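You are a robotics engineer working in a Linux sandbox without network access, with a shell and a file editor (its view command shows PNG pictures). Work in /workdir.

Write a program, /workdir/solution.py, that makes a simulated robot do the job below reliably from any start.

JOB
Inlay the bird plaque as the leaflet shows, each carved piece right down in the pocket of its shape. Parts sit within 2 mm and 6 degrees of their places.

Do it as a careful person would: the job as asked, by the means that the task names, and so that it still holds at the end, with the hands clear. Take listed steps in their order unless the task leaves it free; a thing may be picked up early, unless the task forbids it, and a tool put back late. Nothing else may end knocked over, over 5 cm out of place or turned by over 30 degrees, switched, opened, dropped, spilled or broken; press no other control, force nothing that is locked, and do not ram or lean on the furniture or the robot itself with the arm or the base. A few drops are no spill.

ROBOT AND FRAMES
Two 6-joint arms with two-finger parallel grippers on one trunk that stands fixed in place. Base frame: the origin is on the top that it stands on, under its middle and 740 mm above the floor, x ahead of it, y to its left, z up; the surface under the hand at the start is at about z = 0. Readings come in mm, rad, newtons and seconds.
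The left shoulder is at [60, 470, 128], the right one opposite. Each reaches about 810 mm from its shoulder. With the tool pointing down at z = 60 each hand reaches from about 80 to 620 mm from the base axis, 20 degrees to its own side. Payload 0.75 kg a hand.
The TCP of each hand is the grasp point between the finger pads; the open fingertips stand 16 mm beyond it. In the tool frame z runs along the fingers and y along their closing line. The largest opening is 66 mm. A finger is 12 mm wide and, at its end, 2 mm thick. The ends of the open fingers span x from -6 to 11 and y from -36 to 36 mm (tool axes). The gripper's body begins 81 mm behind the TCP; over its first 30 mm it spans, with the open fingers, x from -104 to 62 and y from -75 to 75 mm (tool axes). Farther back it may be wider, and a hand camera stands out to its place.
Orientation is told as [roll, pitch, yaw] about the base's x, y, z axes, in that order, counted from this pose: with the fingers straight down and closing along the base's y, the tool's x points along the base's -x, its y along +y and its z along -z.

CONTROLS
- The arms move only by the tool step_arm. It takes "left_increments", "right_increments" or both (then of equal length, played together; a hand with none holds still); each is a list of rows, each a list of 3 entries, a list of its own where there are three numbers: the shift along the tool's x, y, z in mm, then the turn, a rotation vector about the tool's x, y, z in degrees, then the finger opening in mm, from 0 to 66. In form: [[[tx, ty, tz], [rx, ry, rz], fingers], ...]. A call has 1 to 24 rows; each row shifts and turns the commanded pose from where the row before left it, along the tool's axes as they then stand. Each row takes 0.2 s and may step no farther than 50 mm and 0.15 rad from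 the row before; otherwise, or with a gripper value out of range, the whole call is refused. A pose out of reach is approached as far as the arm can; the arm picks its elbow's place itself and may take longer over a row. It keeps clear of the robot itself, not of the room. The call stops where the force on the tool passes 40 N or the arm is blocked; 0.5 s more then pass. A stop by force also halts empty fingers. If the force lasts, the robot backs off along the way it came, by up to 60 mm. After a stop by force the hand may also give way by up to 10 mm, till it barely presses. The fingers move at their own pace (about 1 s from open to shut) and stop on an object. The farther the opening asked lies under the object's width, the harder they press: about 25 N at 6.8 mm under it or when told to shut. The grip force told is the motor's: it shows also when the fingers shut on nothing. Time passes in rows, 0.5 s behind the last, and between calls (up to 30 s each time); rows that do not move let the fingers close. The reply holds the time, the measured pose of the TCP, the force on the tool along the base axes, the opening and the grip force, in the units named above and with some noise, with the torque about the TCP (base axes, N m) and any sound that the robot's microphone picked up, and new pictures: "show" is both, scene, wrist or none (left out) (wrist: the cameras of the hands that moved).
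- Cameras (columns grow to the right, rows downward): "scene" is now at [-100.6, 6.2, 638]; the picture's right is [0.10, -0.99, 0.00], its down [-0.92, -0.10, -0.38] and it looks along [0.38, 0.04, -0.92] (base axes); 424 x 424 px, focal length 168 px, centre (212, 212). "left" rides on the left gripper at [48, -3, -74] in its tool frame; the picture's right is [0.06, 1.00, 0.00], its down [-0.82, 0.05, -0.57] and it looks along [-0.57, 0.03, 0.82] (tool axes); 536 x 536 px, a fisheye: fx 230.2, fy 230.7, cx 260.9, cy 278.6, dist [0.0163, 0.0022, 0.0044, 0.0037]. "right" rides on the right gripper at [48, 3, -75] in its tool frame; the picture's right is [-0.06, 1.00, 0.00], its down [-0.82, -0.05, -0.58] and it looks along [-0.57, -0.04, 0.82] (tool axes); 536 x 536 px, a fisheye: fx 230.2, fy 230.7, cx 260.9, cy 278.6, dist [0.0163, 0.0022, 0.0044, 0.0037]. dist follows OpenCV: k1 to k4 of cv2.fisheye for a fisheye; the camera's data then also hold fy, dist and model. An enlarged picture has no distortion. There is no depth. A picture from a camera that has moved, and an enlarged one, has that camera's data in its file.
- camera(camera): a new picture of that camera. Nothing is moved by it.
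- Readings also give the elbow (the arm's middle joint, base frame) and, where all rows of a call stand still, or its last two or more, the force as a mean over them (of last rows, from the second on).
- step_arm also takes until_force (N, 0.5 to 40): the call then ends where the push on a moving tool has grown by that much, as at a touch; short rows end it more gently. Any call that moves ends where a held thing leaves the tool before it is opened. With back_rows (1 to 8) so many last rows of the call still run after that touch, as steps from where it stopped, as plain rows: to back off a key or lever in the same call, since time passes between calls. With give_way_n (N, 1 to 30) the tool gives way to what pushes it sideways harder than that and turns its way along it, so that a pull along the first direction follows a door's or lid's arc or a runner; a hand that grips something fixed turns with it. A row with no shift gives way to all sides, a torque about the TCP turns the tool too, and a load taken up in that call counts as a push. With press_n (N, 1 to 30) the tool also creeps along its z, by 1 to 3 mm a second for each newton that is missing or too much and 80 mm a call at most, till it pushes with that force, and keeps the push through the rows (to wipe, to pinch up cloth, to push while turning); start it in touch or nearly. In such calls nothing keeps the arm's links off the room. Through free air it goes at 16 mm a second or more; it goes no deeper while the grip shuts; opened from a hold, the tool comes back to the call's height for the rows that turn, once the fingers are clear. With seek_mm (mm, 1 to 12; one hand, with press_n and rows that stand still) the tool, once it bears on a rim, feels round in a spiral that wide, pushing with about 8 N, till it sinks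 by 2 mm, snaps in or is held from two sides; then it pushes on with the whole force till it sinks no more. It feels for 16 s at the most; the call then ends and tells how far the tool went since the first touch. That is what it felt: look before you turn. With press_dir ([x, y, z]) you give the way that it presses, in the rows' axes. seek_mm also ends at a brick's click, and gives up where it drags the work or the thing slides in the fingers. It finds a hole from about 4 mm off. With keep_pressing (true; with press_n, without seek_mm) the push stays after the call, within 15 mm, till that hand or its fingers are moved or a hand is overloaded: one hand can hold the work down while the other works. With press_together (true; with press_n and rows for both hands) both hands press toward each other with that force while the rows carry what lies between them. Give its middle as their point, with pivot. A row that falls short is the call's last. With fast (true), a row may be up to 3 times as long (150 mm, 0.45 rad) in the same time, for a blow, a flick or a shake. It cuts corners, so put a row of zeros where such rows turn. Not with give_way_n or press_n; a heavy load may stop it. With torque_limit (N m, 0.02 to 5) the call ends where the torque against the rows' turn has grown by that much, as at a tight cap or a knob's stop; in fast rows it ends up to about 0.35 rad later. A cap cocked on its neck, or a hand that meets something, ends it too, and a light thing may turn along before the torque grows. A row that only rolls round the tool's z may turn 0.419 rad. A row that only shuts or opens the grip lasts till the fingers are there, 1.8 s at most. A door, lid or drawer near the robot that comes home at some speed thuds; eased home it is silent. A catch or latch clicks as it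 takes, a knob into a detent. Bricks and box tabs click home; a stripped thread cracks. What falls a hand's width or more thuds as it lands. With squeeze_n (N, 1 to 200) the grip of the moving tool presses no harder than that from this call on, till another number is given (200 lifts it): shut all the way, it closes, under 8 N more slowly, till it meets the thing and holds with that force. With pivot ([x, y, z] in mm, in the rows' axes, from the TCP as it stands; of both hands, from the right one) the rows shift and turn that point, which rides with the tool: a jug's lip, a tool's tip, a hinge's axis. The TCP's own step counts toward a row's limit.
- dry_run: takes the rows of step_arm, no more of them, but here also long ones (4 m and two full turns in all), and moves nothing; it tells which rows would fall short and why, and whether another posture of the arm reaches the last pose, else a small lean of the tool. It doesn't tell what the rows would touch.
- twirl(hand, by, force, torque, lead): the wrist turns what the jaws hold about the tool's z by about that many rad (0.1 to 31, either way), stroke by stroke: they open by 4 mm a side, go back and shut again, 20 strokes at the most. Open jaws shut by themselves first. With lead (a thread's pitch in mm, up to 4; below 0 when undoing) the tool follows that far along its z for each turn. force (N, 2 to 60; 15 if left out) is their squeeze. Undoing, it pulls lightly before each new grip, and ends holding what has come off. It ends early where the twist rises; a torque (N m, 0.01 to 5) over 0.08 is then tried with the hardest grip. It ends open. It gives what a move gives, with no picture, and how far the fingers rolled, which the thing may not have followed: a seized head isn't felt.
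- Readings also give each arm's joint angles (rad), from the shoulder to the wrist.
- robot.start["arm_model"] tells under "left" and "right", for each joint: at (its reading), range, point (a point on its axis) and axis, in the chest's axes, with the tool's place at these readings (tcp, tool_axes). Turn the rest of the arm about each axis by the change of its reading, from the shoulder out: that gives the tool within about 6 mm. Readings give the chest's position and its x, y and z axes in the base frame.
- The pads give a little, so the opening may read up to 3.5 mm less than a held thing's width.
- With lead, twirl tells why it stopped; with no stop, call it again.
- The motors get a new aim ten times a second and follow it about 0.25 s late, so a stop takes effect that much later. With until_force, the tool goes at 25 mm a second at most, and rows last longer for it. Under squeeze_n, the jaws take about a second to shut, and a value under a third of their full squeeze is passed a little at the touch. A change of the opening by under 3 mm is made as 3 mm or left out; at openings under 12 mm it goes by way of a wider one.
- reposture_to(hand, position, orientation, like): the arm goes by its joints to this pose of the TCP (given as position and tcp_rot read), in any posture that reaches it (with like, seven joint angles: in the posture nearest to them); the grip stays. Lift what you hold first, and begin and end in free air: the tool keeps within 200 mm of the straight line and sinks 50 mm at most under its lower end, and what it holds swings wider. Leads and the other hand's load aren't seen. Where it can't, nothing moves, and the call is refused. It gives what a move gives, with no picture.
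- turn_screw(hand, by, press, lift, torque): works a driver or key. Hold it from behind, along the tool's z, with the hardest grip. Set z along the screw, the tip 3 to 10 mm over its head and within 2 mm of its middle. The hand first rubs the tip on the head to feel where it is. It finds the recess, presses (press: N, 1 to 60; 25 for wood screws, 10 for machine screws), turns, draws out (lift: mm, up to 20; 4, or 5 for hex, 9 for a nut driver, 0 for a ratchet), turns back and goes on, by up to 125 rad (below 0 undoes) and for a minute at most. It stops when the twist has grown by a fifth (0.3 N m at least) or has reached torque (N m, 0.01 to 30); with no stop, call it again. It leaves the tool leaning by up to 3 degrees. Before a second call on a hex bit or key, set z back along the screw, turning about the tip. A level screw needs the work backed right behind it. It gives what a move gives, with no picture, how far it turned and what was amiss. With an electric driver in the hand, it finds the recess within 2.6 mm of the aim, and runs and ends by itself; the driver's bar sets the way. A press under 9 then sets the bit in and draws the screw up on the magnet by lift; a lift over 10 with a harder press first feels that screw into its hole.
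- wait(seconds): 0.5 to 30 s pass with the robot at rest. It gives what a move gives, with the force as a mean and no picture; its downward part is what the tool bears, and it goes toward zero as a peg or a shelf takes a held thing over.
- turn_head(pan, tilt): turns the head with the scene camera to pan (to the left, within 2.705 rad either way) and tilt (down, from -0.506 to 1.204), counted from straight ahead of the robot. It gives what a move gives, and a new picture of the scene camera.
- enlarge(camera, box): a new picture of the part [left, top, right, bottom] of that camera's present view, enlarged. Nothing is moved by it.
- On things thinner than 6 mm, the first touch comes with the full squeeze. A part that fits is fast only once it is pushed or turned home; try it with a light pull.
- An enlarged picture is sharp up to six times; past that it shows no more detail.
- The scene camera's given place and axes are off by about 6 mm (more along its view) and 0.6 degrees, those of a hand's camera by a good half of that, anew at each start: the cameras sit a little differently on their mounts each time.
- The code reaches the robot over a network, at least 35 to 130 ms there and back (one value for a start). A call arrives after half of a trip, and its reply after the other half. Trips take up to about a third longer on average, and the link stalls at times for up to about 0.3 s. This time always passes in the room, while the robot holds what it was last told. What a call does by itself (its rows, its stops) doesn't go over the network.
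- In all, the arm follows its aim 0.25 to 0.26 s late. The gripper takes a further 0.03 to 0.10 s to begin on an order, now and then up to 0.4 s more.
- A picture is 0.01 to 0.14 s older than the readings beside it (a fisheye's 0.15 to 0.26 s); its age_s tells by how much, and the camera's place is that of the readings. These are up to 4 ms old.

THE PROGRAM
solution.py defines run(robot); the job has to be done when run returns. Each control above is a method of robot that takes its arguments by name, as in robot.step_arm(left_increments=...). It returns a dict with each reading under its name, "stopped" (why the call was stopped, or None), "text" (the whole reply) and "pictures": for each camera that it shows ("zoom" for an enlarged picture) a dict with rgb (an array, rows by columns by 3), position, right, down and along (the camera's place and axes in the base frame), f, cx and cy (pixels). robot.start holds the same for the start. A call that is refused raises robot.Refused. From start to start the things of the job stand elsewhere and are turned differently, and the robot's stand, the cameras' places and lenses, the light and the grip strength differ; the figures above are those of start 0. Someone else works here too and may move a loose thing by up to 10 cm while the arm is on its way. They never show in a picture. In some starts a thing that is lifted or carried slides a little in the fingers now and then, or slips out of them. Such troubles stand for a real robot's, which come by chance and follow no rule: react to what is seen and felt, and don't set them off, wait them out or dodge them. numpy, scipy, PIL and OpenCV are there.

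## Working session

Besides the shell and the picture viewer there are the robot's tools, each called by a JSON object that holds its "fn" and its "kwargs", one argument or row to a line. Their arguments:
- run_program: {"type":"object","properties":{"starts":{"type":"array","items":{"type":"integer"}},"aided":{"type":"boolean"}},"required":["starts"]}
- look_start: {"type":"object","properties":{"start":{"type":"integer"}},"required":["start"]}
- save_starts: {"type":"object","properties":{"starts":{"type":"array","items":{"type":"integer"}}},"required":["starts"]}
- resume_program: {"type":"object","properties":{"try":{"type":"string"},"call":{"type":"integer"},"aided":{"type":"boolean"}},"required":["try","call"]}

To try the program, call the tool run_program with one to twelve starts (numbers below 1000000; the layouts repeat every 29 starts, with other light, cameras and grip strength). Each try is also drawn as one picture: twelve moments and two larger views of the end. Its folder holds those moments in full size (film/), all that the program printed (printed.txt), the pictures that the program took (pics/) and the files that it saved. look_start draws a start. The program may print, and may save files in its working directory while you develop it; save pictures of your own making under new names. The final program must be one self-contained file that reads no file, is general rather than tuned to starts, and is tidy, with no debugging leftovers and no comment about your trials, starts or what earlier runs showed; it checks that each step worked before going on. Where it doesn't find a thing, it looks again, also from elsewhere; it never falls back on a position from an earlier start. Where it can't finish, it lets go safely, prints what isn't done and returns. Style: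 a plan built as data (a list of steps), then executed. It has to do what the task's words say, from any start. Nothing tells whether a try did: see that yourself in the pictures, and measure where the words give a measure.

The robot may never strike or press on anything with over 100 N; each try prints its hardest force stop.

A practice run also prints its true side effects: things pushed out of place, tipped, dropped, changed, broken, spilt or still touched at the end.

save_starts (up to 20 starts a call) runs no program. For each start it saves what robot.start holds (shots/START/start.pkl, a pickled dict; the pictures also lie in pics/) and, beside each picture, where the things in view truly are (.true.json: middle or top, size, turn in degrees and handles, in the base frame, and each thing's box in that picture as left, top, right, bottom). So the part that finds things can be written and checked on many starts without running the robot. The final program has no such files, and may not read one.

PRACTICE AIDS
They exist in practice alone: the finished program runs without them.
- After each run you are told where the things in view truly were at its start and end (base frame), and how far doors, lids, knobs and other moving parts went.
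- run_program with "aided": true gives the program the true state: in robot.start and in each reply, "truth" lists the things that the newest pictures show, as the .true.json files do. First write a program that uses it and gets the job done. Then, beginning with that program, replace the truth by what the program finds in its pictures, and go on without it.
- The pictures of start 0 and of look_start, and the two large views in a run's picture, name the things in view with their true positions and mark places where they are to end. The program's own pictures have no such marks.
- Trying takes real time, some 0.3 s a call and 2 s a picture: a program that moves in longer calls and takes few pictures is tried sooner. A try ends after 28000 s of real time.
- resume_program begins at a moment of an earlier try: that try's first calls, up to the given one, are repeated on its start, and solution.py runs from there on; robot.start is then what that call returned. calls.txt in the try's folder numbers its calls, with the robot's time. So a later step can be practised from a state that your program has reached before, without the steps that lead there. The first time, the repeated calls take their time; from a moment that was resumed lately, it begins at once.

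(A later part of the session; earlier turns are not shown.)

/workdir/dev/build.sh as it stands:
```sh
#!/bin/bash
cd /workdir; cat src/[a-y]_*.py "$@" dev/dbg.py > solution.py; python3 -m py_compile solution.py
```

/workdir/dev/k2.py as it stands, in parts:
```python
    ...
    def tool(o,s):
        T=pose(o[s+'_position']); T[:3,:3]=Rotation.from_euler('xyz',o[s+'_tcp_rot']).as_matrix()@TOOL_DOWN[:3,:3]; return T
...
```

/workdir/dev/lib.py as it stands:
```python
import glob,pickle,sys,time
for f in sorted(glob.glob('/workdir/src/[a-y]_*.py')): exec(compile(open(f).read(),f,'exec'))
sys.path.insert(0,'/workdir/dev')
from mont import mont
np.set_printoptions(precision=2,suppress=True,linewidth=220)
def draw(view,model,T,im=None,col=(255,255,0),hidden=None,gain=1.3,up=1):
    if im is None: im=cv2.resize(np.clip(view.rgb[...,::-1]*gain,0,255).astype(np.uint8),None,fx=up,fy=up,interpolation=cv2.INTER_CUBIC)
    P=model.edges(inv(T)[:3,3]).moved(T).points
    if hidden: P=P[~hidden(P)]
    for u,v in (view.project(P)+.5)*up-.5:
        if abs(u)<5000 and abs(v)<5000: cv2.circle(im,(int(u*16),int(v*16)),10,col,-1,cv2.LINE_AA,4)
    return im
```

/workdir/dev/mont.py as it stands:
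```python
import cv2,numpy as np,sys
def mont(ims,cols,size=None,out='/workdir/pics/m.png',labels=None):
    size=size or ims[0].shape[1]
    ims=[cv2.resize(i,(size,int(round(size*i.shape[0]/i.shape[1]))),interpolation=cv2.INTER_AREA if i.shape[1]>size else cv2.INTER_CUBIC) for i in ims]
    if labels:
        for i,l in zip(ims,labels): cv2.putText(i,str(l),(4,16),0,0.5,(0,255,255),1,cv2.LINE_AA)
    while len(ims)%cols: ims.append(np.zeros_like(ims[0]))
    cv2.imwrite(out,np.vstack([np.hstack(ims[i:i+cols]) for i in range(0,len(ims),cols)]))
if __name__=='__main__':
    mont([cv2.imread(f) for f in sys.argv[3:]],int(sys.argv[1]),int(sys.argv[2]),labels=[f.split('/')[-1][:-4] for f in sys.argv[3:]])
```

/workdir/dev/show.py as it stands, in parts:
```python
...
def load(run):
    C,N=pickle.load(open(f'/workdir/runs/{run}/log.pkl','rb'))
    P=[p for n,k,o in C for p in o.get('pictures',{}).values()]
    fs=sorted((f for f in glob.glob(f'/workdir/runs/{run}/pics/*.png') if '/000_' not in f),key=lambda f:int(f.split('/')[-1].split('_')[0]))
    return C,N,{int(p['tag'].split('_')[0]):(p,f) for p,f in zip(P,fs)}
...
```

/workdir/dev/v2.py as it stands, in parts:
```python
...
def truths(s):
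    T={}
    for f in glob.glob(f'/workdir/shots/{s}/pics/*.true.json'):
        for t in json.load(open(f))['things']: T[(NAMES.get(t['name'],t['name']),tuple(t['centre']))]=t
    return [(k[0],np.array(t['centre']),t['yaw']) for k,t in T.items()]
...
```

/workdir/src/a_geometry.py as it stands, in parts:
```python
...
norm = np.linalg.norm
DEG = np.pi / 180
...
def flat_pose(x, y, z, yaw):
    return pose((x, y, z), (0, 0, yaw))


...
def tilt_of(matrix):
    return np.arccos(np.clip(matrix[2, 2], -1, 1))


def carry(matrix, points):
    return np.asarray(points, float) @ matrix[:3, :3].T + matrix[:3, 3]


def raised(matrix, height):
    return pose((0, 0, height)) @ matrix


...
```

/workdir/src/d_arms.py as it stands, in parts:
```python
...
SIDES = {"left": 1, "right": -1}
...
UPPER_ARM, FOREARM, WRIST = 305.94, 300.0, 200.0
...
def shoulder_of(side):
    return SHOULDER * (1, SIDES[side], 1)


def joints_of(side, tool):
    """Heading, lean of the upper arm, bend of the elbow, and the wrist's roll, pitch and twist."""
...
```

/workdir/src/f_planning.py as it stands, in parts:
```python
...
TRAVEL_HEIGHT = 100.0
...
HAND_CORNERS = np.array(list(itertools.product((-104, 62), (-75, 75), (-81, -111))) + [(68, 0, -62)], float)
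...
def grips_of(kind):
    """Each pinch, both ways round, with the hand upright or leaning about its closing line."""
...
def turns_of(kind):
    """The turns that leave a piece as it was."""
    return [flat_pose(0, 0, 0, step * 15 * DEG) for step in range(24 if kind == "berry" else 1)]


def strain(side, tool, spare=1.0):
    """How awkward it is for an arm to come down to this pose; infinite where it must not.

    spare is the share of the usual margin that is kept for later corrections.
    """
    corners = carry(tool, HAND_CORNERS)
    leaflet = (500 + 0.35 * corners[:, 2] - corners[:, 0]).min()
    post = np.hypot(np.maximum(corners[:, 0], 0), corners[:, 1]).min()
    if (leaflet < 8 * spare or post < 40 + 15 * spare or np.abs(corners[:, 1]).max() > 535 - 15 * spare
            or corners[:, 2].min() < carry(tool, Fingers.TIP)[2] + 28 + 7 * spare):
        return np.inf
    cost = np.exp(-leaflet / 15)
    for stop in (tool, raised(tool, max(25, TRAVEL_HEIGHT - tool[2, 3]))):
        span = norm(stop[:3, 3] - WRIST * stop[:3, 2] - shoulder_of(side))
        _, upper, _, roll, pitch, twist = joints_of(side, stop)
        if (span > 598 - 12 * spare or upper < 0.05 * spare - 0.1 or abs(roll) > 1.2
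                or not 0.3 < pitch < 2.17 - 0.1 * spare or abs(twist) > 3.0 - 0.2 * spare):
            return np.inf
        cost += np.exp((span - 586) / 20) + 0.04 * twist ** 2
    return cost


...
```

```bash
cd /workdir/dev; python3 - <<'EOF'
from v2 import *
for s in range(29):
    print(s,[c[:2].round() for n,c,y in truths(s) if n=='berry'],end='; ')
print()
for c in [c for n,c,y in truths(2) if n=='berry']:
  for side in SIDES:
    best=[]
    for g in grips_of('berry'):
      for t in turns_of('berry'):
        T=flat_pose(*c[:2],0,0)@t@g.tool
        cs=carry(T,HAND_CORNERS); 
        best.append((norm(raised(T,76)[:3,3]-WRIST*T[:3,2]-shoulder_of(side)),(500+.35*cs[:,2]-cs[:,0]).min(),strain(side,T,.5),round((np.pi-tilt_of(T))/DEG),joints_of(side,raised(T,76))))
    best.sort(key=lambda b:(b[2],b[0])); print(c,side,best[0])
EOF
```

```text
0 [array([119., 283.]), array([260., 215.])]; 1 [array([ 84., 250.]), array([260., 215.])]; 2 [array([160., 355.]), array([260., 215.])]; 3 [array([127., 275.]), array([260., 215.])]; 4 [array([138., 303.]), array([260., 215.])]; 5 [array([251., 257.]), array([260., 215.])]; 6 [array([188., 335.]), array([260., 215.])]; 7 [array([221., 325.]), array([258., 218.])]; 8 [array([227., 351.]), array([260., 215.])]; 9 [array([197., 276.]), array([260., 215.])]; 10 [array([237., 352.]), array([260., 215.])]; 11 [array([161., 271.]), array([260., 215.])]; 12 [array([225., 327.]), array([260., 215.])]; 13 [array([257., 289.]), array([260., 215.])]; 14 [array([243., 372.]), array([260., 215.])]; 15 [array([156., 253.]), array([260., 215.])]; 16 [array([157., 258.]), array([260., 215.])]; 17 [array([235., 309.]), array([260., 215.])]; 18 [array([166., 258.]), array([260., 215.])]; 19 [array([254., 331.]), array([260., 265.])]; 20 [array([145.,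 263.]), array([260., 215.])]; 21 [array([225., 382.]), array([260., 215.])]; 22 [array([119., 252.]), array([260., 215.])]; 23 [array([240., 364.]), array([260., 215.])]; 24 [array([235., 366.]), array([260., 215.])]; 25 [array([236., 349.]), array([260., 215.])]; 26 [array([163., 293.]), array([260., 215.])]; 27 [array([233., 364.]), array([260., 265.])]; 28 [array([225., 380.]), array([260., 215.])]; 
[160. 355.   9.] left (np.float64(278.09880645350484), np.float64(255.42665376743946), np.float64(0.6168361491693695), 30, array([-0.53, -0.06,  2.19, -0.23,  1.49,  2.74]))
[160. 355.   9.] right (np.float64(736.1845175783045), np.float64(286.5333617831464), inf, 30, array([1.44, 1.37, 0.  , 0.04, 1.24, 3.06]))
[260. 215.  15.] left (np.float64(369.7049509433514), np.float64(149.00951096625408), np.float64(0.00043520374566080795), 0, array([-0.9 ,  0.19,  1.83,  0.  ,  1.13, -0.07]))
[260. 215.  15.] right (np.float64(621.1878256567362), np.float64(210.6138535623602), inf, 30, array([ 1.29,  1.34,  0.  , -0.02,  1.28, -3.11]))
```

```bash
cd /workdir; python3 - <<'EOF'
def sub(f,a,b):
    s=open(f).read(); assert s.count(a)==1,(f,a,s.count(a)); open(f,'w').write(s.replace(a,b))
F='src/f_planning.py'
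sub(F,"    for stop in (tool, raised(tool, max(25, TRAVEL_HEIGHT - tool[2, 3]))):","    for stop, share in ((tool, spare), (raised(tool, max(25, TRAVEL_HEIGHT - tool[2, 3])), 0.3 * spare)):")
sub(F,"""span > 598 - 12 * spare or upper < 0.05 * spare - 0.1 or abs(roll) > 1.2
                or not 0.3 < pitch < 2.17 - 0.1 * spare or abs(twist) > 3.0 - 0.2 * spare""","""span > 598 - 12 * share or upper < 0.05 * share - 0.1 or abs(roll) > 1.2
                or not 0.3 < pitch < 2.17 - 0.1 * share or abs(twist) > 3.0 - 0.2 * share""")
import pickle
print([j['range'] for j in pickle.load(open('shots/2/start.pkl','rb'))['arm_model']['left']['joints']])
EOF
dev/build.sh; cd dev; python3 p1.py 2 1 2>&1 | tail -2 | cut -c1-150
```

```text
2 l0:1 l10:0 l0:1 l0:-1 r20:2 r20:1 r0:-1 r30:3 r0:-0 r10:1 l20:1 l30:2 2s
1 l0:1 l10:0 l0:1 l0:-1 r20:1 r10:1 r0:-1 r30:2 r0:-1 r0:1 l20:1 l10:-0 2sTraceback (most recent call last):
  File "<stdin>", line 9, in <module>
KeyError: 'joints'
```

{"fn": "run_program", "kwargs": {
  "starts": [2,5,19,9]
}}

```text
start 2: the program ran to its end; ended at 2443 s after 2433 calls; force stops 1, the hardest at 41 N; side effects: none; picture: runs/014_start2/film.png
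truly, at the start (base frame, mm): walnut plaque middle [351.0, 16.0, 12.0], turned -74.0 degrees; bird body middle [401.0, 350.0, 16.0], turned -102.0 degrees; bird wing middle [411.0, 246.0, 15.0], turned -65.0 degrees; bird tail middle [325.0, 234.0, 16.0], turned -125.0 degrees; branch middle [281.0, 351.0, 15.0], turned -80.0 degrees; long leaf middle [401.0, -187.0, 15.0], turned -90.0 degrees; long leaf middle [400.0, -263.0, 15.0], turned -105.0 degrees; long leaf middle [400.0, -340.0, 15.0], turned -150.0 degrees; short leaf middle [296.0, -188.0, 15.0], turned -120.0 degrees; short leaf middle [296.0, -263.0, 15.0], turned -80.0 degrees; short leaf middle [296.0, -338.0, 15.0], turned -25.0 degrees; berry middle [160.0, 355.0, 9.0], turned 99.0 degrees; berry middle [260.0, 215.0, 15.0], turned -90.0 degrees; bird tray middle [355.0, 305.0, 8.0], turned -90.0 degrees; leaf tray middle [355.0, -265.0, 8.0], turned -90.0 degrees; leaflet middle [600.0, 20.0, 133.0], turned -90.0 degrees
truly, at the end (base frame, mm): walnut plaque middle [335.0, -4.0, 12.0], turned -75.0 degrees; bird body middle [348.0, 7.0, 28.0], turned -75.0 degrees; bird wing middle [341.0, -3.0, 41.0], turned -75.0 degrees; bird tail middle [295.0, -38.0, 28.0], turned -75.0 degrees; branch middle [288.0, 20.0, 27.0], turned -83.0 degrees; long leaf middle [337.0, 67.0, 27.0], turned -60.0 degrees; long leaf middle [412.0, -49.0, 27.0], turned -111.0 degrees; long leaf middle [312.0, -82.0, 27.0], turned 145.0 degrees; short leaf middle [389.0, 79.0, 27.0], turned -41.0 degrees; short leaf middle [385.0, -68.0, 33.0], turned -162.0 degrees; short leaf middle [246.0, 43.0, 27.0], turned 50.0 degrees; berry middle [184.0, 247.0, 9.0], turned 110.0 degrees; berry middle [416.0, -4.0,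 27.0], turned -98.0 degrees; bird tray middle [355.0, 305.0, 8.0], turned -90.0 degrees; leaf tray middle [356.0, -268.0, 8.0], turned -90.0 degrees; duster middle [321.0, -521.0, 19.0], its own corners [[269.0, -541.0, 7.0], [227.0, -470.0, 1.0], [317.0, -547.0, 44.0], [369.0, -599.0, 1.0]], 21% lying open
#777 Looking again: the branch does not go into its pocket.
#1945 Looking again: the plaque is not where it was.
#1964 STOP lag right [ 9. 23. 31.]
#1983 Looking again: the plaque is not where it was.
#2023 Looking again: the plaque is not where it was.
#2150 Looking again: the plaque is not where it was.
#2192 Looking again: the plaque is not where it was.
#2204 STOP left stopped in row 2 (left hand): the force on the tool passed its limit at 41 N (the readings are from after the stop); the commanded pose is now the measured one [ -6.   6. -11.]
#2232 Looking again: the plaque is not where it was.
#2267 Looking again: the plaque is not where it was.
#2300 Looking again: the plaque is not where it was.
#2332 Looking again: the plaque is not where it was.
#2380 Looking again: the plaque is not where it was.
#2414 Looking again: the plaque is not where it was.
#2433 Not done: tail, branch, lower long leaf, right short leaf, lower berry

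start 5: the program ran to its end; ended at 2777 s after 2674 calls; force stops 0; side effects: none; picture: runs/014_start5/film.png
truly, at the start (base frame, mm): walnut plaque middle [363.0, 9.0, 12.0], turned -83.0 degrees; bird body middle [401.0, 350.0, 16.0], turned -102.0 degrees; bird wing middle [411.0, 246.0, 15.0], turned -65.0 degrees; bird tail middle [325.0, 234.0, 16.0], turned -125.0 degrees; branch middle [281.0, 351.0, 15.0], turned -80.0 degrees; long leaf middle [401.0, -187.0, 15.0], turned -90.0 degrees; long leaf middle [400.0, -263.0, 15.0], turned -105.0 degrees; long leaf middle [400.0, -340.0, 15.0], turned -150.0 degrees; short leaf middle [296.0, -188.0, 15.0], turned -120.0 degrees; short leaf middle [296.0, -263.0, 15.0], turned -80.0 degrees; short leaf middle [296.0, -338.0, 15.0], turned -25.0 degrees; berry middle [251.0, 257.0, 15.0], turned -61.0 degrees; berry middle [260.0, 215.0, 15.0], turned -90.0 degrees; leaf tray middle [355.0, -265.0, 8.0], turned -90.0 degrees; bird tray middle [355.0, 305.0, 8.0], turned -90.0 degrees; leaflet middle [616.0, 43.0, 133.0], turned -89.0 degrees
truly, at the end (base frame, mm): walnut plaque middle [350.0, 20.0, 12.0], turned -85.0 degrees; bird body middle [364.0, 29.0, 28.0], turned -85.0 degrees; bird wing middle [356.0, 21.0, 41.0], turned -85.0 degrees; bird tail middle [304.0, -7.0, 28.0], turned -84.0 degrees; branch middle [307.0, 52.0, 27.0], turned -93.0 degrees; long leaf middle [364.0, 89.0, 27.0], turned -70.0 degrees; long leaf middle [406.0, -278.0, 15.0], turned -107.0 degrees; long leaf middle [313.0, -52.0, 27.0], turned 134.0 degrees; short leaf middle [298.0, -187.0, 15.0], turned -120.0 degrees; short leaf middle [271.0, 81.0, 27.0], turned 40.0 degrees; short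 leaf middle [418.0, 92.0, 27.0], turned -51.0 degrees; berry middle [241.0, 279.0, 15.0], turned -55.0 degrees; bird tray middle [355.0, 305.0, 8.0], turned -90.0 degrees; leaf tray middle [357.0, -264.0, 8.0], turned -90.0 degrees; duster middle [321.0, -521.0, 19.0], its own corners [[269.0, -541.0, 7.0], [227.0, -470.0, 1.0], [317.0, -547.0, 44.0], [369.0, -599.0, 1.0]], 21% lying open; leaflet middle [616.0, 43.0, 133.0], turned -89.0 degrees
#471 Looking again: the branch is not where it was.
#987 Looking again: the plaque is not where it was.
#1033 Looking again: the plaque is not where it was.
#1080 Looking again: the plaque is not where it was.
#1124 Looking again: the plaque is not where it was.
#1167 Looking again: the plaque is not where it was.
#1230 Looking again: the plaque is not where it was.
#1269 Looking again: the plaque is not where it was.
#1316 Looking again: the plaque is not where it was.
#1358 Looking again: the plaque is not where it was.
#1507 Looking again: the plaque is not where it was.
#1668 Looking again: the plaque is not where it was.
#1761 Looking again: the plaque is not where it was.
#1808 Looking again: the plaque is not where it was.
#1851 Looking again: the plaque is not where it was.
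#1895 Looking again: the plaque is not where it was.
#1937 Looking again: the plaque is not where it was.
#2411 Looking again: the plaque is not where it was.
#2447 Looking again: the plaque is not where it was.
#2482 Looking again: the plaque is not where it was.
#2518 Looking again: the plaque is not where it was.
#2552 Looking again: the plaque is not where it was.
#2586 Looking again: the plaque is not where it was.
#2621 Looking again: the plaque is not where it was.
#2655 Looking again: the plaque is not where it was.
#2674 Not done: tail, branch, upper long leaf, lower long leaf, right short leaf, lower short leaf, lower berry

start 19: the program ran to its end; ended at 2575 s after 2683 calls; force stops 0; side effects: none; picture: runs/014_start19/film.png
truly, at the start (base frame, mm): walnut plaque middle [330.0, 74.0, 12.0], turned 16.0 degrees; bird body middle [401.0, 400.0, 16.0], turned -102.0 degrees; bird wing middle [411.0, 296.0, 15.0], turned -65.0 degrees; bird tail middle [325.0, 284.0, 16.0], turned -125.0 degrees; branch middle [281.0, 401.0, 15.0], turned -80.0 degrees; long leaf middle [401.0, -137.0, 15.0], turned -90.0 degrees; long leaf middle [400.0, -213.0, 15.0], turned -105.0 degrees; long leaf middle [400.0, -290.0, 15.0], turned -150.0 degrees; short leaf middle [296.0, -138.0, 15.0], turned -120.0 degrees; short leaf middle [296.0, -213.0, 15.0], turned -80.0 degrees; short leaf middle [296.0, -288.0, 15.0], turned -25.0 degrees; berry middle [254.0, 331.0, 15.0], turned 38.0 degrees; berry middle [260.0, 265.0, 15.0], turned -90.0 degrees; leaf tray middle [355.0, -215.0, 8.0], turned -90.0 degrees; bird tray middle [355.0, 355.0, 8.0], turned -90.0 degrees; leaflet middle [620.0, 45.0, 133.0], turned -89.0 degrees
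truly, at the end (base frame, mm): walnut plaque middle [318.0, 108.0, 12.0], turned 20.0 degrees; bird body middle [306.0, 119.0, 28.0], turned 20.0 degrees; bird wing middle [316.0, 113.0, 41.0], turned 20.0 degrees; bird tail middle [356.0, 71.0, 28.0], turned 20.0 degrees; branch middle [299.0, 58.0, 27.0], turned 12.0 degrees; long leaf middle [248.0, 103.0, 27.0], turned 35.0 degrees; long leaf middle [400.0, -213.0, 15.0], turned -105.0 degrees; long leaf middle [398.0, 90.0, 27.0], turned -120.0 degrees; short leaf middle [232.0, 154.0, 27.0], turned 54.0 degrees; short leaf middle [280.0, 15.0, 27.0], turned 145.0 degrees; short leaf middle [380.0, 138.0, 27.0], turned -61.0 degrees; berry middle [301.0, 268.0, 15.0], turned 46.0 degrees; berry middle [332.0, 30.0, 27.0], turned -93.0 degrees; bird tray middle [352.0, 372.0, 8.0], turned -90.0 degrees; leaf tray middle [355.0, -215.0, 8.0], turned -90.0 degrees; duster middle [321.0, -471.0, 19.0], its own corners [[269.0, -491.0, 7.0], [227.0, -420.0, 1.0], [317.0, -497.0, 44.0], [369.0, -549.0, 1.0]], 21% lying open
#381 Looking again: the branch does not go into its pocket.
#787 Looking again: the branch does not go into its pocket.
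#993 Looking again: the plaque is not where it was.
#1032 Looking again: the plaque is not where it was.
#1073 Looking again: the plaque is not where it was.
#1113 Looking again: the plaque is not where it was.
#1155 Looking again: the plaque is not where it was.
#2402 Looking again: the berry is not where it was.
#2441 STOP lag left [-10.  10. -34.]
#2441 Looking again: the hand was stopped with the berry.
#2499 STOP lag left [-13.   5. -32.]
#2499 Looking again: the hand was stopped with the berry.
#2553 STOP lag left [-14.   9. -35.]
#2553 Looking again: the hand was stopped with the berry.
#2607 STOP lag left [-19.   4. -33.]
#2607 Looking again: the hand was stopped with the berry.
#2661 STOP lag left [-13.   9. -31.]
#2661 Looking again: the hand was stopped with the berry.
#2683 Not done: upper long leaf, lower long leaf, upper berry, lower berry

start 9: the program ran to its end; ended at 2174 s after 2171 calls; force stops 0; side effects: none; picture: runs/014_start9/film.png
truly, at the start (base frame, mm): walnut plaque middle [361.0, 44.0, 12.0], turned -91.0 degrees; bird body middle [401.0, 350.0, 16.0], turned -102.0 degrees; bird wing middle [411.0, 246.0, 15.0], turned -65.0 degrees; bird tail middle [325.0, 234.0, 16.0], turned -125.0 degrees; branch middle [281.0, 351.0, 15.0], turned -80.0 degrees; long leaf middle [401.0, -187.0, 15.0], turned -90.0 degrees; long leaf middle [400.0, -263.0, 15.0], turned -105.0 degrees; long leaf middle [400.0, -340.0, 15.0], turned -150.0 degrees; short leaf middle [296.0, -188.0, 15.0], turned -120.0 degrees; short leaf middle [296.0, -263.0, 15.0], turned -80.0 degrees; short leaf middle [296.0, -338.0, 15.0], turned -25.0 degrees; berry middle [197.0, 276.0, 9.0], turned -160.0 degrees; berry middle [260.0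, 215.0, 15.0], turned -90.0 degrees; leaf tray middle [355.0, -265.0, 8.0], turned -90.0 degrees; bird tray middle [355.0, 305.0, 8.0], turned -90.0 degrees; leaflet middle [612.0, -8.0, 133.0], turned -90.0 degrees
truly, at the end (base frame, mm): walnut plaque middle [350.0, 65.0, 12.0], turned -92.0 degrees; bird body middle [365.0, 72.0, 28.0], turned -92.0 degrees; bird wing middle [357.0, 65.0, 41.0], turned -92.0 degrees; bird tail middle [301.0, 42.0, 28.0], turned -92.0 degrees; branch middle [312.0, 101.0, 27.0], turned -100.0 degrees; long leaf middle [305.0, -3.0, 27.0], turned 128.0 degrees; long leaf middle [371.0, 131.0, 27.0], turned -76.0 degrees; long leaf middle [400.0, -340.0, 15.0], turned -150.0 degrees; short leaf middle [279.0, 135.0, 27.0], turned 33.0 degrees; short leaf middle [423.0, 136.0, 33.0], turned -104.0 degrees; short leaf middle [355.0, -5.0, 27.0], turned -172.0 degrees; berry middle [142.0, 347.0, 9.0], turned -139.0 degrees; berry middle [428.0, 41.0, 27.0], turned -115.0 degrees; bird tray middle [355.0, 305.0, 8.0], turned -90.0 degrees; leaf tray middle [355.0, -265.0, 8.0], turned -90.0 degrees; duster middle [321.0, -521.0, 19.0], its own corners [[269.0, -541.0, 7.0], [227.0, -470.0, 1.0], [317.0, -547.0, 44.0], [369.0, -599.0, 1.0]], 21% lying open
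#1045 Looking again: the plaque is not where it was.
#1552 Looking again: the short leaf does not show in its pocket.
#1628 STOP lag left [ -4.  20. -30.]
#1628 Looking again: the hand was stopped with the short leaf.
#1669 Looking again: the plaque is not where it was.
#1705 Looking again: the plaque is not where it was.
#1717 STOP lag left [-23.  -0. -27.]
#1744 Looking again: the short leaf is not between the fingers.
#1788 STOP lag left [-11.  12. -32.]
#1788 Looking again: the hand was stopped with the short leaf.
#2008 Looking again: the plaque is not where it was.
#2047 Looking again: the plaque is not where it was.
#2071 Looking again: the berry is not where it was.
#2098 Looking again: the plaque is not where it was.
#2140 Looking again: the plaque is not where it was.
#2162 Looking again: the berry is out of reach.
#2165 Looking again: the berry is out of reach.
#2168 Looking again: the berry is out of reach.
#2171 Not done: tail, branch, upper long leaf, upper short leaf, lower berry
```

```bash
cd /workdir; cat > dev/sum.py <<'EOF'
"""per insertion: tries (steps), result"""
import sys,re
for run in sys.argv[1:]:
    print('##',run); line=''
    for l in open(f'/workdir/runs/{run}/log.txt'):
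        n,_,t=l.strip().partition(' '); t=t.strip()
        if t.startswith('====='): 
            if line: print(line)
            line=n+' '+t[6:]+':'
        elif t.startswith('grip'): w=t.split(); line+=f' <{w[1][0]}{w[3]} w{w[5]}>'
        elif t.startswith('lower'):
            w=t.split()
            if w[1]=='0': line+=' T'
            line=re.sub(r' T[^ ]*$',' T%s@%.1f'%(w[1],float(w[4])),line)
        elif t.startswith('RESULT'): line+=' R'+t[t.index('['):t.index(' t ')]
        elif t.startswith('Looking'): line+=' !'+n+' '+t[19:29]
        elif t.startswith('relay'): line+=' relay'
    print(line)
EOF
python3 dev/sum.py 014_start2 014_start9 014_start19 | cut -c1-420
```

```text
## 014_start2
#0 :
#9 body: <l0 w44> T6@0.3 R[-0.38 -0.41 0.51 | 0.2 0.2 -0.0] 0.94
#43 wing: <l10 w51> T21@0.5 R[0.13 -0.66 0.36 | -0.9 -0.1 -0.3] 0.93
#101 tail: <l10 w18> T8@1.6 R[0.16 -0.31 2.13 | 0.3 0.1 -0.1] 0.85 <r10 w18> T23@3.3 T18@-0.3 R[-0.01 -1.20 2.74 | -0.8 -0.7 0.7] 0.71 <r10 w18> T15@0.4 R[0.69 -1.96 2.25 | -0.6 0.4 0.3] 0.76 <r10 w18> T18@0.2 R[0.48 -2.92 2.92 | -1.2 -0.1 0.3] 0.72 <r10 w18> relay <r0 w18> T9@1.2 R[-0.37 -1.46 3.44 | -1.7 -0.3 0.0] 0.75 <r10 w18> T23@1.1 R[-0.42 -2.18 3.04 | -1.3 0.2 -0.0] 0.76 <r10 w18> T23@3.2 T22@1.0 R[-0.59 -1.3
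#561 branch: <l0 w15> T19@6.5 T13@3.0 T6@3.5 T15@5.0 T13@3.1 T14@2.7 T23@3.9 T17@5.2 !#777 branch doe <l10 w15> T13@1.9 R[-0.72 0.16 2.88 | -0.9 0.7 0.4] 0.92 <l10 w15> T21@5.0 T11@1.9 R[-1.09 0.04 2.93 | 0.7 1.1 0.0] 0.92 <l10 w15> T10@1.5 R[-0.89 -0.51 2.90 | -1.8 1.0 0.4] 0.93 <l10 w15> T10@1.4 R[-0.98 -0.36 2.82 | -2.4 1.4 0.5] 0.94 <l10 w15> T11@1.6 R[-1.15 -0.45 2.91 | -1.9 1.1 0.4] 0.94 <l10 w15> T10@1.6 R[-0.
#1128 left long leaf: <r20 w20> T7@0.4 R[-1.06 0.11 1.35 | -0.4 0.0 -0.1] 0.89
#1169 upper long leaf: <r10 w20> T5@1.5 R[-1.68 -0.58 2.82 | -0.3 1.0 0.2] 0.91 <r20 w20> T10@0.7 R[-1.44 -0.76 1.87 | -0.2 0.3 0.7] 0.89
#1258 lower long leaf: <r0 w20> T9@1.9 R[1.03 -0.67 3.39 | -0.5 0.7 0.9] 0.82 <r0 w20> T13@1.5 R[0.28 -0.26 2.58 | 0.6 -1.4 0.8] 0.9 <r0 w20> T16@1.5 R[0.53 -0.55 2.59 | 0.3 -1.5 0.9] 0.94 <r0 w20> T15@1.1 R[-0.05 -0.55 2.14 | 0.6 -1.0 0.3] 0.92 <r0 w20> T11@0.8 R[0.89 -0.65 3.29 | -0.5 2.9 0.6] 0.85 <r0 w20> T17@1.6 R[0.61 -0.51 2.54 | 0.3 -1.7 0.9] 0.98 <r0 w20> T15@0.4 R[0.41 -0.31 2.72 | 0.3 -1.5 0.9] 0.95 <r0 w2
#1650 upper short leaf: <r30 w24> T7@1.1 R[-1.64 -0.28 1.54 | -0.6 0.0 0.3] 0.85
#1686 right short leaf: <r0 w24> T22@1.1 R[-1.86 -1.77 1.60 | 0.2 -0.1 0.1] 0.91 <r0 w24> T7@1.9 R[0.60 0.19 2.36 | 0.4 -0.3 0.5] 0.87 <r0 w24> T10@1.6 R[0.64 0.10 2.46 | 0.3 -0.4 -0.3] 0.86 <r0 w24> T14@1.4 R[1.21 -0.14 2.38 | 0.6 -0.4 -0.7] 0.85 <r0 w24> T8@2.0 R[0.73 0.24 2.26 | 0.4 -0.2 0.1] 0.89 <r0 w24> !#1945 plaque is  <r10 w28> !#1983 plaque is  <r10 w28> !#2023 plaque is 
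#2043 lower short leaf: <r0 w24> T10@0.8 R[-0.31 -0.56 1.20 | -0.2 0.4 0.3] 0.9
#2082 upper berry: <l20 w18> T7@7.0 T6@1.8 R[1.70 0.53 1.72 | -0.1 0.2 0.0] 0.93
#2134 lower berry: <l30 w18> !#2150 plaque is  <l20 w18> !#2192 plaque is  <l20 w18> !#2232 plaque is  <l20 w18> !#2267 plaque is  <l10 w18> !#2300 plaque is  <l10 w18> !#2332 plaque is  <l10 w18> T5@6.9 !#2380 plaque is  <l0 w18> !#2414 plaque is 
## 014_start9
#0 :
#9 body: <l0 w44> T11@-1.5 R[0.48 -0.01 0.30 | 0.2 0.1 -0.1] 1.0
#49 wing: <l10 w51> T17@-0.0 R[-0.55 -0.81 0.60 | -0.9 0.4 -0.6] 0.95
#100 tail: <l0 w18> T9@1.3 R[0.65 -0.59 2.53 | -0.5 -1.0 0.2] 0.69 <l0 w18> T14@0.0 R[0.99 -0.75 2.69 | -0.8 -1.3 0.1] 0.73 <l0 w18> T9@1.4 R[0.29 -1.17 2.92 | -1.7 0.2 0.1] 0.76 <l0 w18> T7@1.1 R[0.23 -1.26 2.93 | -1.8 0.4 0.1] 0.76 <l0 w18> T10@1.4 R[0.87 -0.75 2.58 | -0.6 -1.1 0.2] 0.68 <l0 w18> T9@1.2 R[0.23 -2.00 2.95 | -1.5 -0.3 0.1] 0.72 <l0 w18> T8@1.1 R[1.03 -1.53 2.97 | -1.6 -0.2 -0.3] 0.72 <l0 w18> T10@1.2
#434 branch: <l0 w15> T12@2.8 T16@-0.6 R[-0.17 0.65 3.59 | 1.3 0.8 0.1] 0.85 <l0 w15> T8@2.4 R[-0.91 0.14 3.85 | -0.3 1.8 0.2] 0.92 <l0 w15> T17@5.3 T13@2.6 T10@2.8 T11@5.8 T7@6.8 T14@6.2 T16@2.1 R[-1.51 -0.24 4.27 | -0.0 1.3 -0.1] 0.88 <l0 w15> T8@2.5 T14@2.4 R[-0.76 0.16 4.08 | -1.2 2.4 0.2] 0.93 <l0 w15> T13@4.8 T17@0.3 R[-2.66 0.61 4.53 | 0.1 0.2 0.2] 0.8 <l0 w15> T12@0.2 R[-1.39 0.24 3.74 | -1.8 1.8 0.2] 0.93 <l
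#997 left long leaf: <r0 w20> relay <l0 w20> !#1045 plaque is  <l0 w20> T12@1.2 R[1.22 -0.11 1.96 | 0.8 -0.9 0.1] 0.98
#1112 upper long leaf: <r0 w20> relay <l0 w20> relay <l0 w20> relay <l0 w20> relay <l0 w20> relay <l0 w20> relay <l0 w20> relay <l0 w20> relay
#1345 lower long leaf: <l0 w20> relay <r0 w20> T21@4.2 T12@5.3 T18@1.5 R[-0.10 0.66 1.63 | 0.1 -1.8 0.4] 0.86
#1480 upper short leaf: <r0 w24> relay <l0 w24> T8@0.7 R[0.02 -0.58 -7.71 | -0.1 0.4 9.8] 0.42 !#1552 short leaf <r0 w24> relay <l0 w24> T13@7.0 !#1628 hand was s <l0 w24> !#1669 plaque is  <l0 w24> !#1705 plaque is  <l10 w28> !#1744 short leaf <l0 w24> T11@9.1 !#1788 hand was s
#1810 right short leaf: <r10 w24> T3@0.3 R[0.35 -0.68 0.97 | -0.1 0.4 0.6] 0.89
#1843 lower short leaf: <l0 w24> T5@0.3 R[0.11 1.91 2.08 | -1.8 0.2 0.8] 0.9 <l0 w24> T18@2.5 T8@2.3 R[0.66 0.68 1.70 | -0.1 -1.0 0.1] 0.88
#1949 upper berry: <l10 w18> T6@1.0 R[0.80 0.13 1.72 | 0.2 -0.8 -0.0] 0.91
#1988 lower berry: <l10 w18> !#2008 plaque is  <l10 w18> !#2047 plaque is  <l10 w18> !#2071 berry is n <l30 w18> !#2098 plaque is  <l30 w18> !#2140 plaque is  !#2162 berry is o !#2165 berry is o !#2168 berry is o
## 014_start19
#0 :
#9 body: <l0 w44> T13@0.4 R[-0.27 -0.13 0.64 | 0.1 0.1 -0.0] 1.0
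#55 wing: <l0 w25> T9@0.2 R[-0.21 0.44 0.74 | -1.1 -0.2 -0.6] 0.93
#94 tail: <l0 w18> T12@5.1 T6@6.5 T16@2.2 R[0.01 -0.43 1.26 | -1.3 1.4 -0.3] 0.9
#179 branch: <l0 w15> T9@3.0 T12@2.8 T10@2.8 T19@5.4 T21@9.2 T9@2.9 T7@2.9 T23@2.6 !#381 branch doe <l10 w15> T8@2.4 R[-1.25 -0.49 3.72 | -1.6 1.0 0.6] 0.87 <l10 w15> T11@2.3 R[-1.31 -0.54 3.45 | -0.9 0.4 0.5] 0.84 <l10 w15> T9@2.3 R[-0.95 -0.31 3.39 | -1.2 0.1 0.4] 0.89 <l10 w15> T10@2.1 R[-1.43 -0.42 3.57 | -0.9 0.7 0.4] 0.84 <l10 w15> T10@4.6 T11@4.7 T12@2.5 T22@2.5 T13@2.6 T16@5.6 T23@4.7 T19@5.2 !#787 branch doe
#866 left long leaf: <r20 w21> T6@0.5 R[-0.74 0.64 1.55 | 0.1 0.1 -0.1] 0.8
#903 upper long leaf: <r0 w20> relay <l0 w20> T9@0.9 R[0.89 0.41 2.75 | 0.4 -1.1 0.6] 0.91 <l0 w20> !#993 plaque is  <l0 w20> <l0 w20> !#1032 plaque is  <l0 w20> !#1073 plaque is  <l0 w20> !#1113 plaque is  <l0 w20> !#1155 plaque is 
#1174 lower long leaf: <l0 w20> T13@-0.8 R[0.93 0.64 2.38 | 0.6 -1.3 1.2] 0.9 <l10 w20> T23@0.7 R[-0.48 -0.51 2.48 | -0.0 0.9 0.3] 0.93 <l10 w20> T13@1.0 R[-0.55 -0.55 2.27 | -0.2 1.1 0.4] 0.92 <l10 w20> T8@0.9 R[-0.52 -0.43 2.37 | -0.1 1.0 0.2] 0.92 <l10 w20> T17@0.8 R[-0.58 -0.53 2.45 | -0.2 1.0 0.3] 0.94 <l10 w20> T8@0.9 R[-0.53 -0.41 2.26 | 0.1 1.0 0.4] 0.92 <l10 w20> T23@5.1 T10@0.8 R[-0.32 -0.41 2.22 | 0.1 0.9 
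#1589 upper short leaf: <r20 w28> T7@2.9 T9@2.8 T11@2.6 T19@2.5 R[0.95 0.53 2.23 | 0.5 -1.3 -1.1] 0.94 <l0 w24> T10@0.5 R[0.65 -0.07 1.13 | -0.4 -0.4 -0.4] 0.82
#1739 right short leaf: <r30 w24> T5@0.0 R[-1.68 -0.47 1.28 | -0.2 0.2 -0.5] 0.85
#1778 lower short leaf: <r0 w24> T11@1.1 R[0.52 -0.23 1.69 | 0.3 -1.4 -0.7] 0.92
#1823 upper berry: <l0 w18> T16@6.4 T19@6.6 T18@0.3 R[-1.03 -0.63 2.29 | 0.4 0.1 0.0] 0.82 <l0 w18> T9@6.4 T16@6.3 T11@0.4 R[-1.20 -0.10 2.21 | 0.1 0.1 -0.0] 0.89 <l0 w18> T9@0.8 R[-1.19 -0.49 2.65 | 0.0 0.6 0.0] 0.85 <l0 w18> T6@7.4 T13@0.5 R[-1.28 -0.15 2.32 | -0.0 0.7 0.0] 0.91 <l0 w18> T10@-0.2 R[-1.24 -0.31 2.63 | -0.1 0.7 -0.0] 0.87 <l0 w18> T7@6.6 T10@1.0 R[-1.25 -0.23 2.45 | -0.0 0.4 0.0] 0.87 <l0 w18> T7@7.1
#2315 lower berry: <l10 w18> T9@1.6 R[-0.92 -0.32 2.04 | 0.1 0.1 0.0] 0.92 <l10 w18> T14@0.3 R[-1.05 -0.63 2.01 | -0.2 0.2 -0.0] 0.92 <l10 w18> !#2402 berry is n <l0 w18> T9@11.0 !#2441 hand was s <l0 w18> T11@9.5 !#2499 hand was s <l0 w18> T9@9.7 !#2553 hand was s <l0 w18> T9@10.1 !#2607 hand was s <l0 w18> T7@12.5 !#2661 hand was s
```

```bash
cd /workdir; for k in branch "left long leaf" "upper short leaf" "upper berry" tail; do grep -m1 "RESULT $k" runs/014_start19/log.txt | cut -c1-90; done; grep -E "fit refit (branch|long|short|berry)" runs/014_start19/log.txt | awk '{print $1,$4}' | awk '{c[$2]++; if(c[$2]<=3) printf "%s %s; ",$1,$2}'
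```

```text
#441 RESULT branch [-1.25 -0.49 3.72 | -1.6 1.0 0.6] 0.87 t 393.2
#903 RESULT left long leaf [-0.74 0.64 1.55 | 0.1 0.1 -0.1] 0.8 t 788.5
#1696 RESULT upper short leaf [0.95 0.53 2.23 | 0.5 -1.3 -1.1] 0.94 t 1562.9
#1931 RESULT upper berry [-1.03 -0.63 2.29 | 0.4 0.1 0.0] 0.82 t 1805.0
#179 RESULT tail [0.01 -0.43 1.26 | -1.3 1.4 -0.3] 0.9 t 168.4
#184 branch; #190 branch; #192 branch; #874 long; #880 long; #882 long; #1596 short; #1602 short; #1605 short; #1830 berry; #1835 berry; #1837 berry; 
```

```bash
cd /workdir; python3 dev/show.py 4 480 014_start19 184 441 874 903 1596 1696 1830 1931 192p 882p 1605p 1837p
```

```text
(no output)
```

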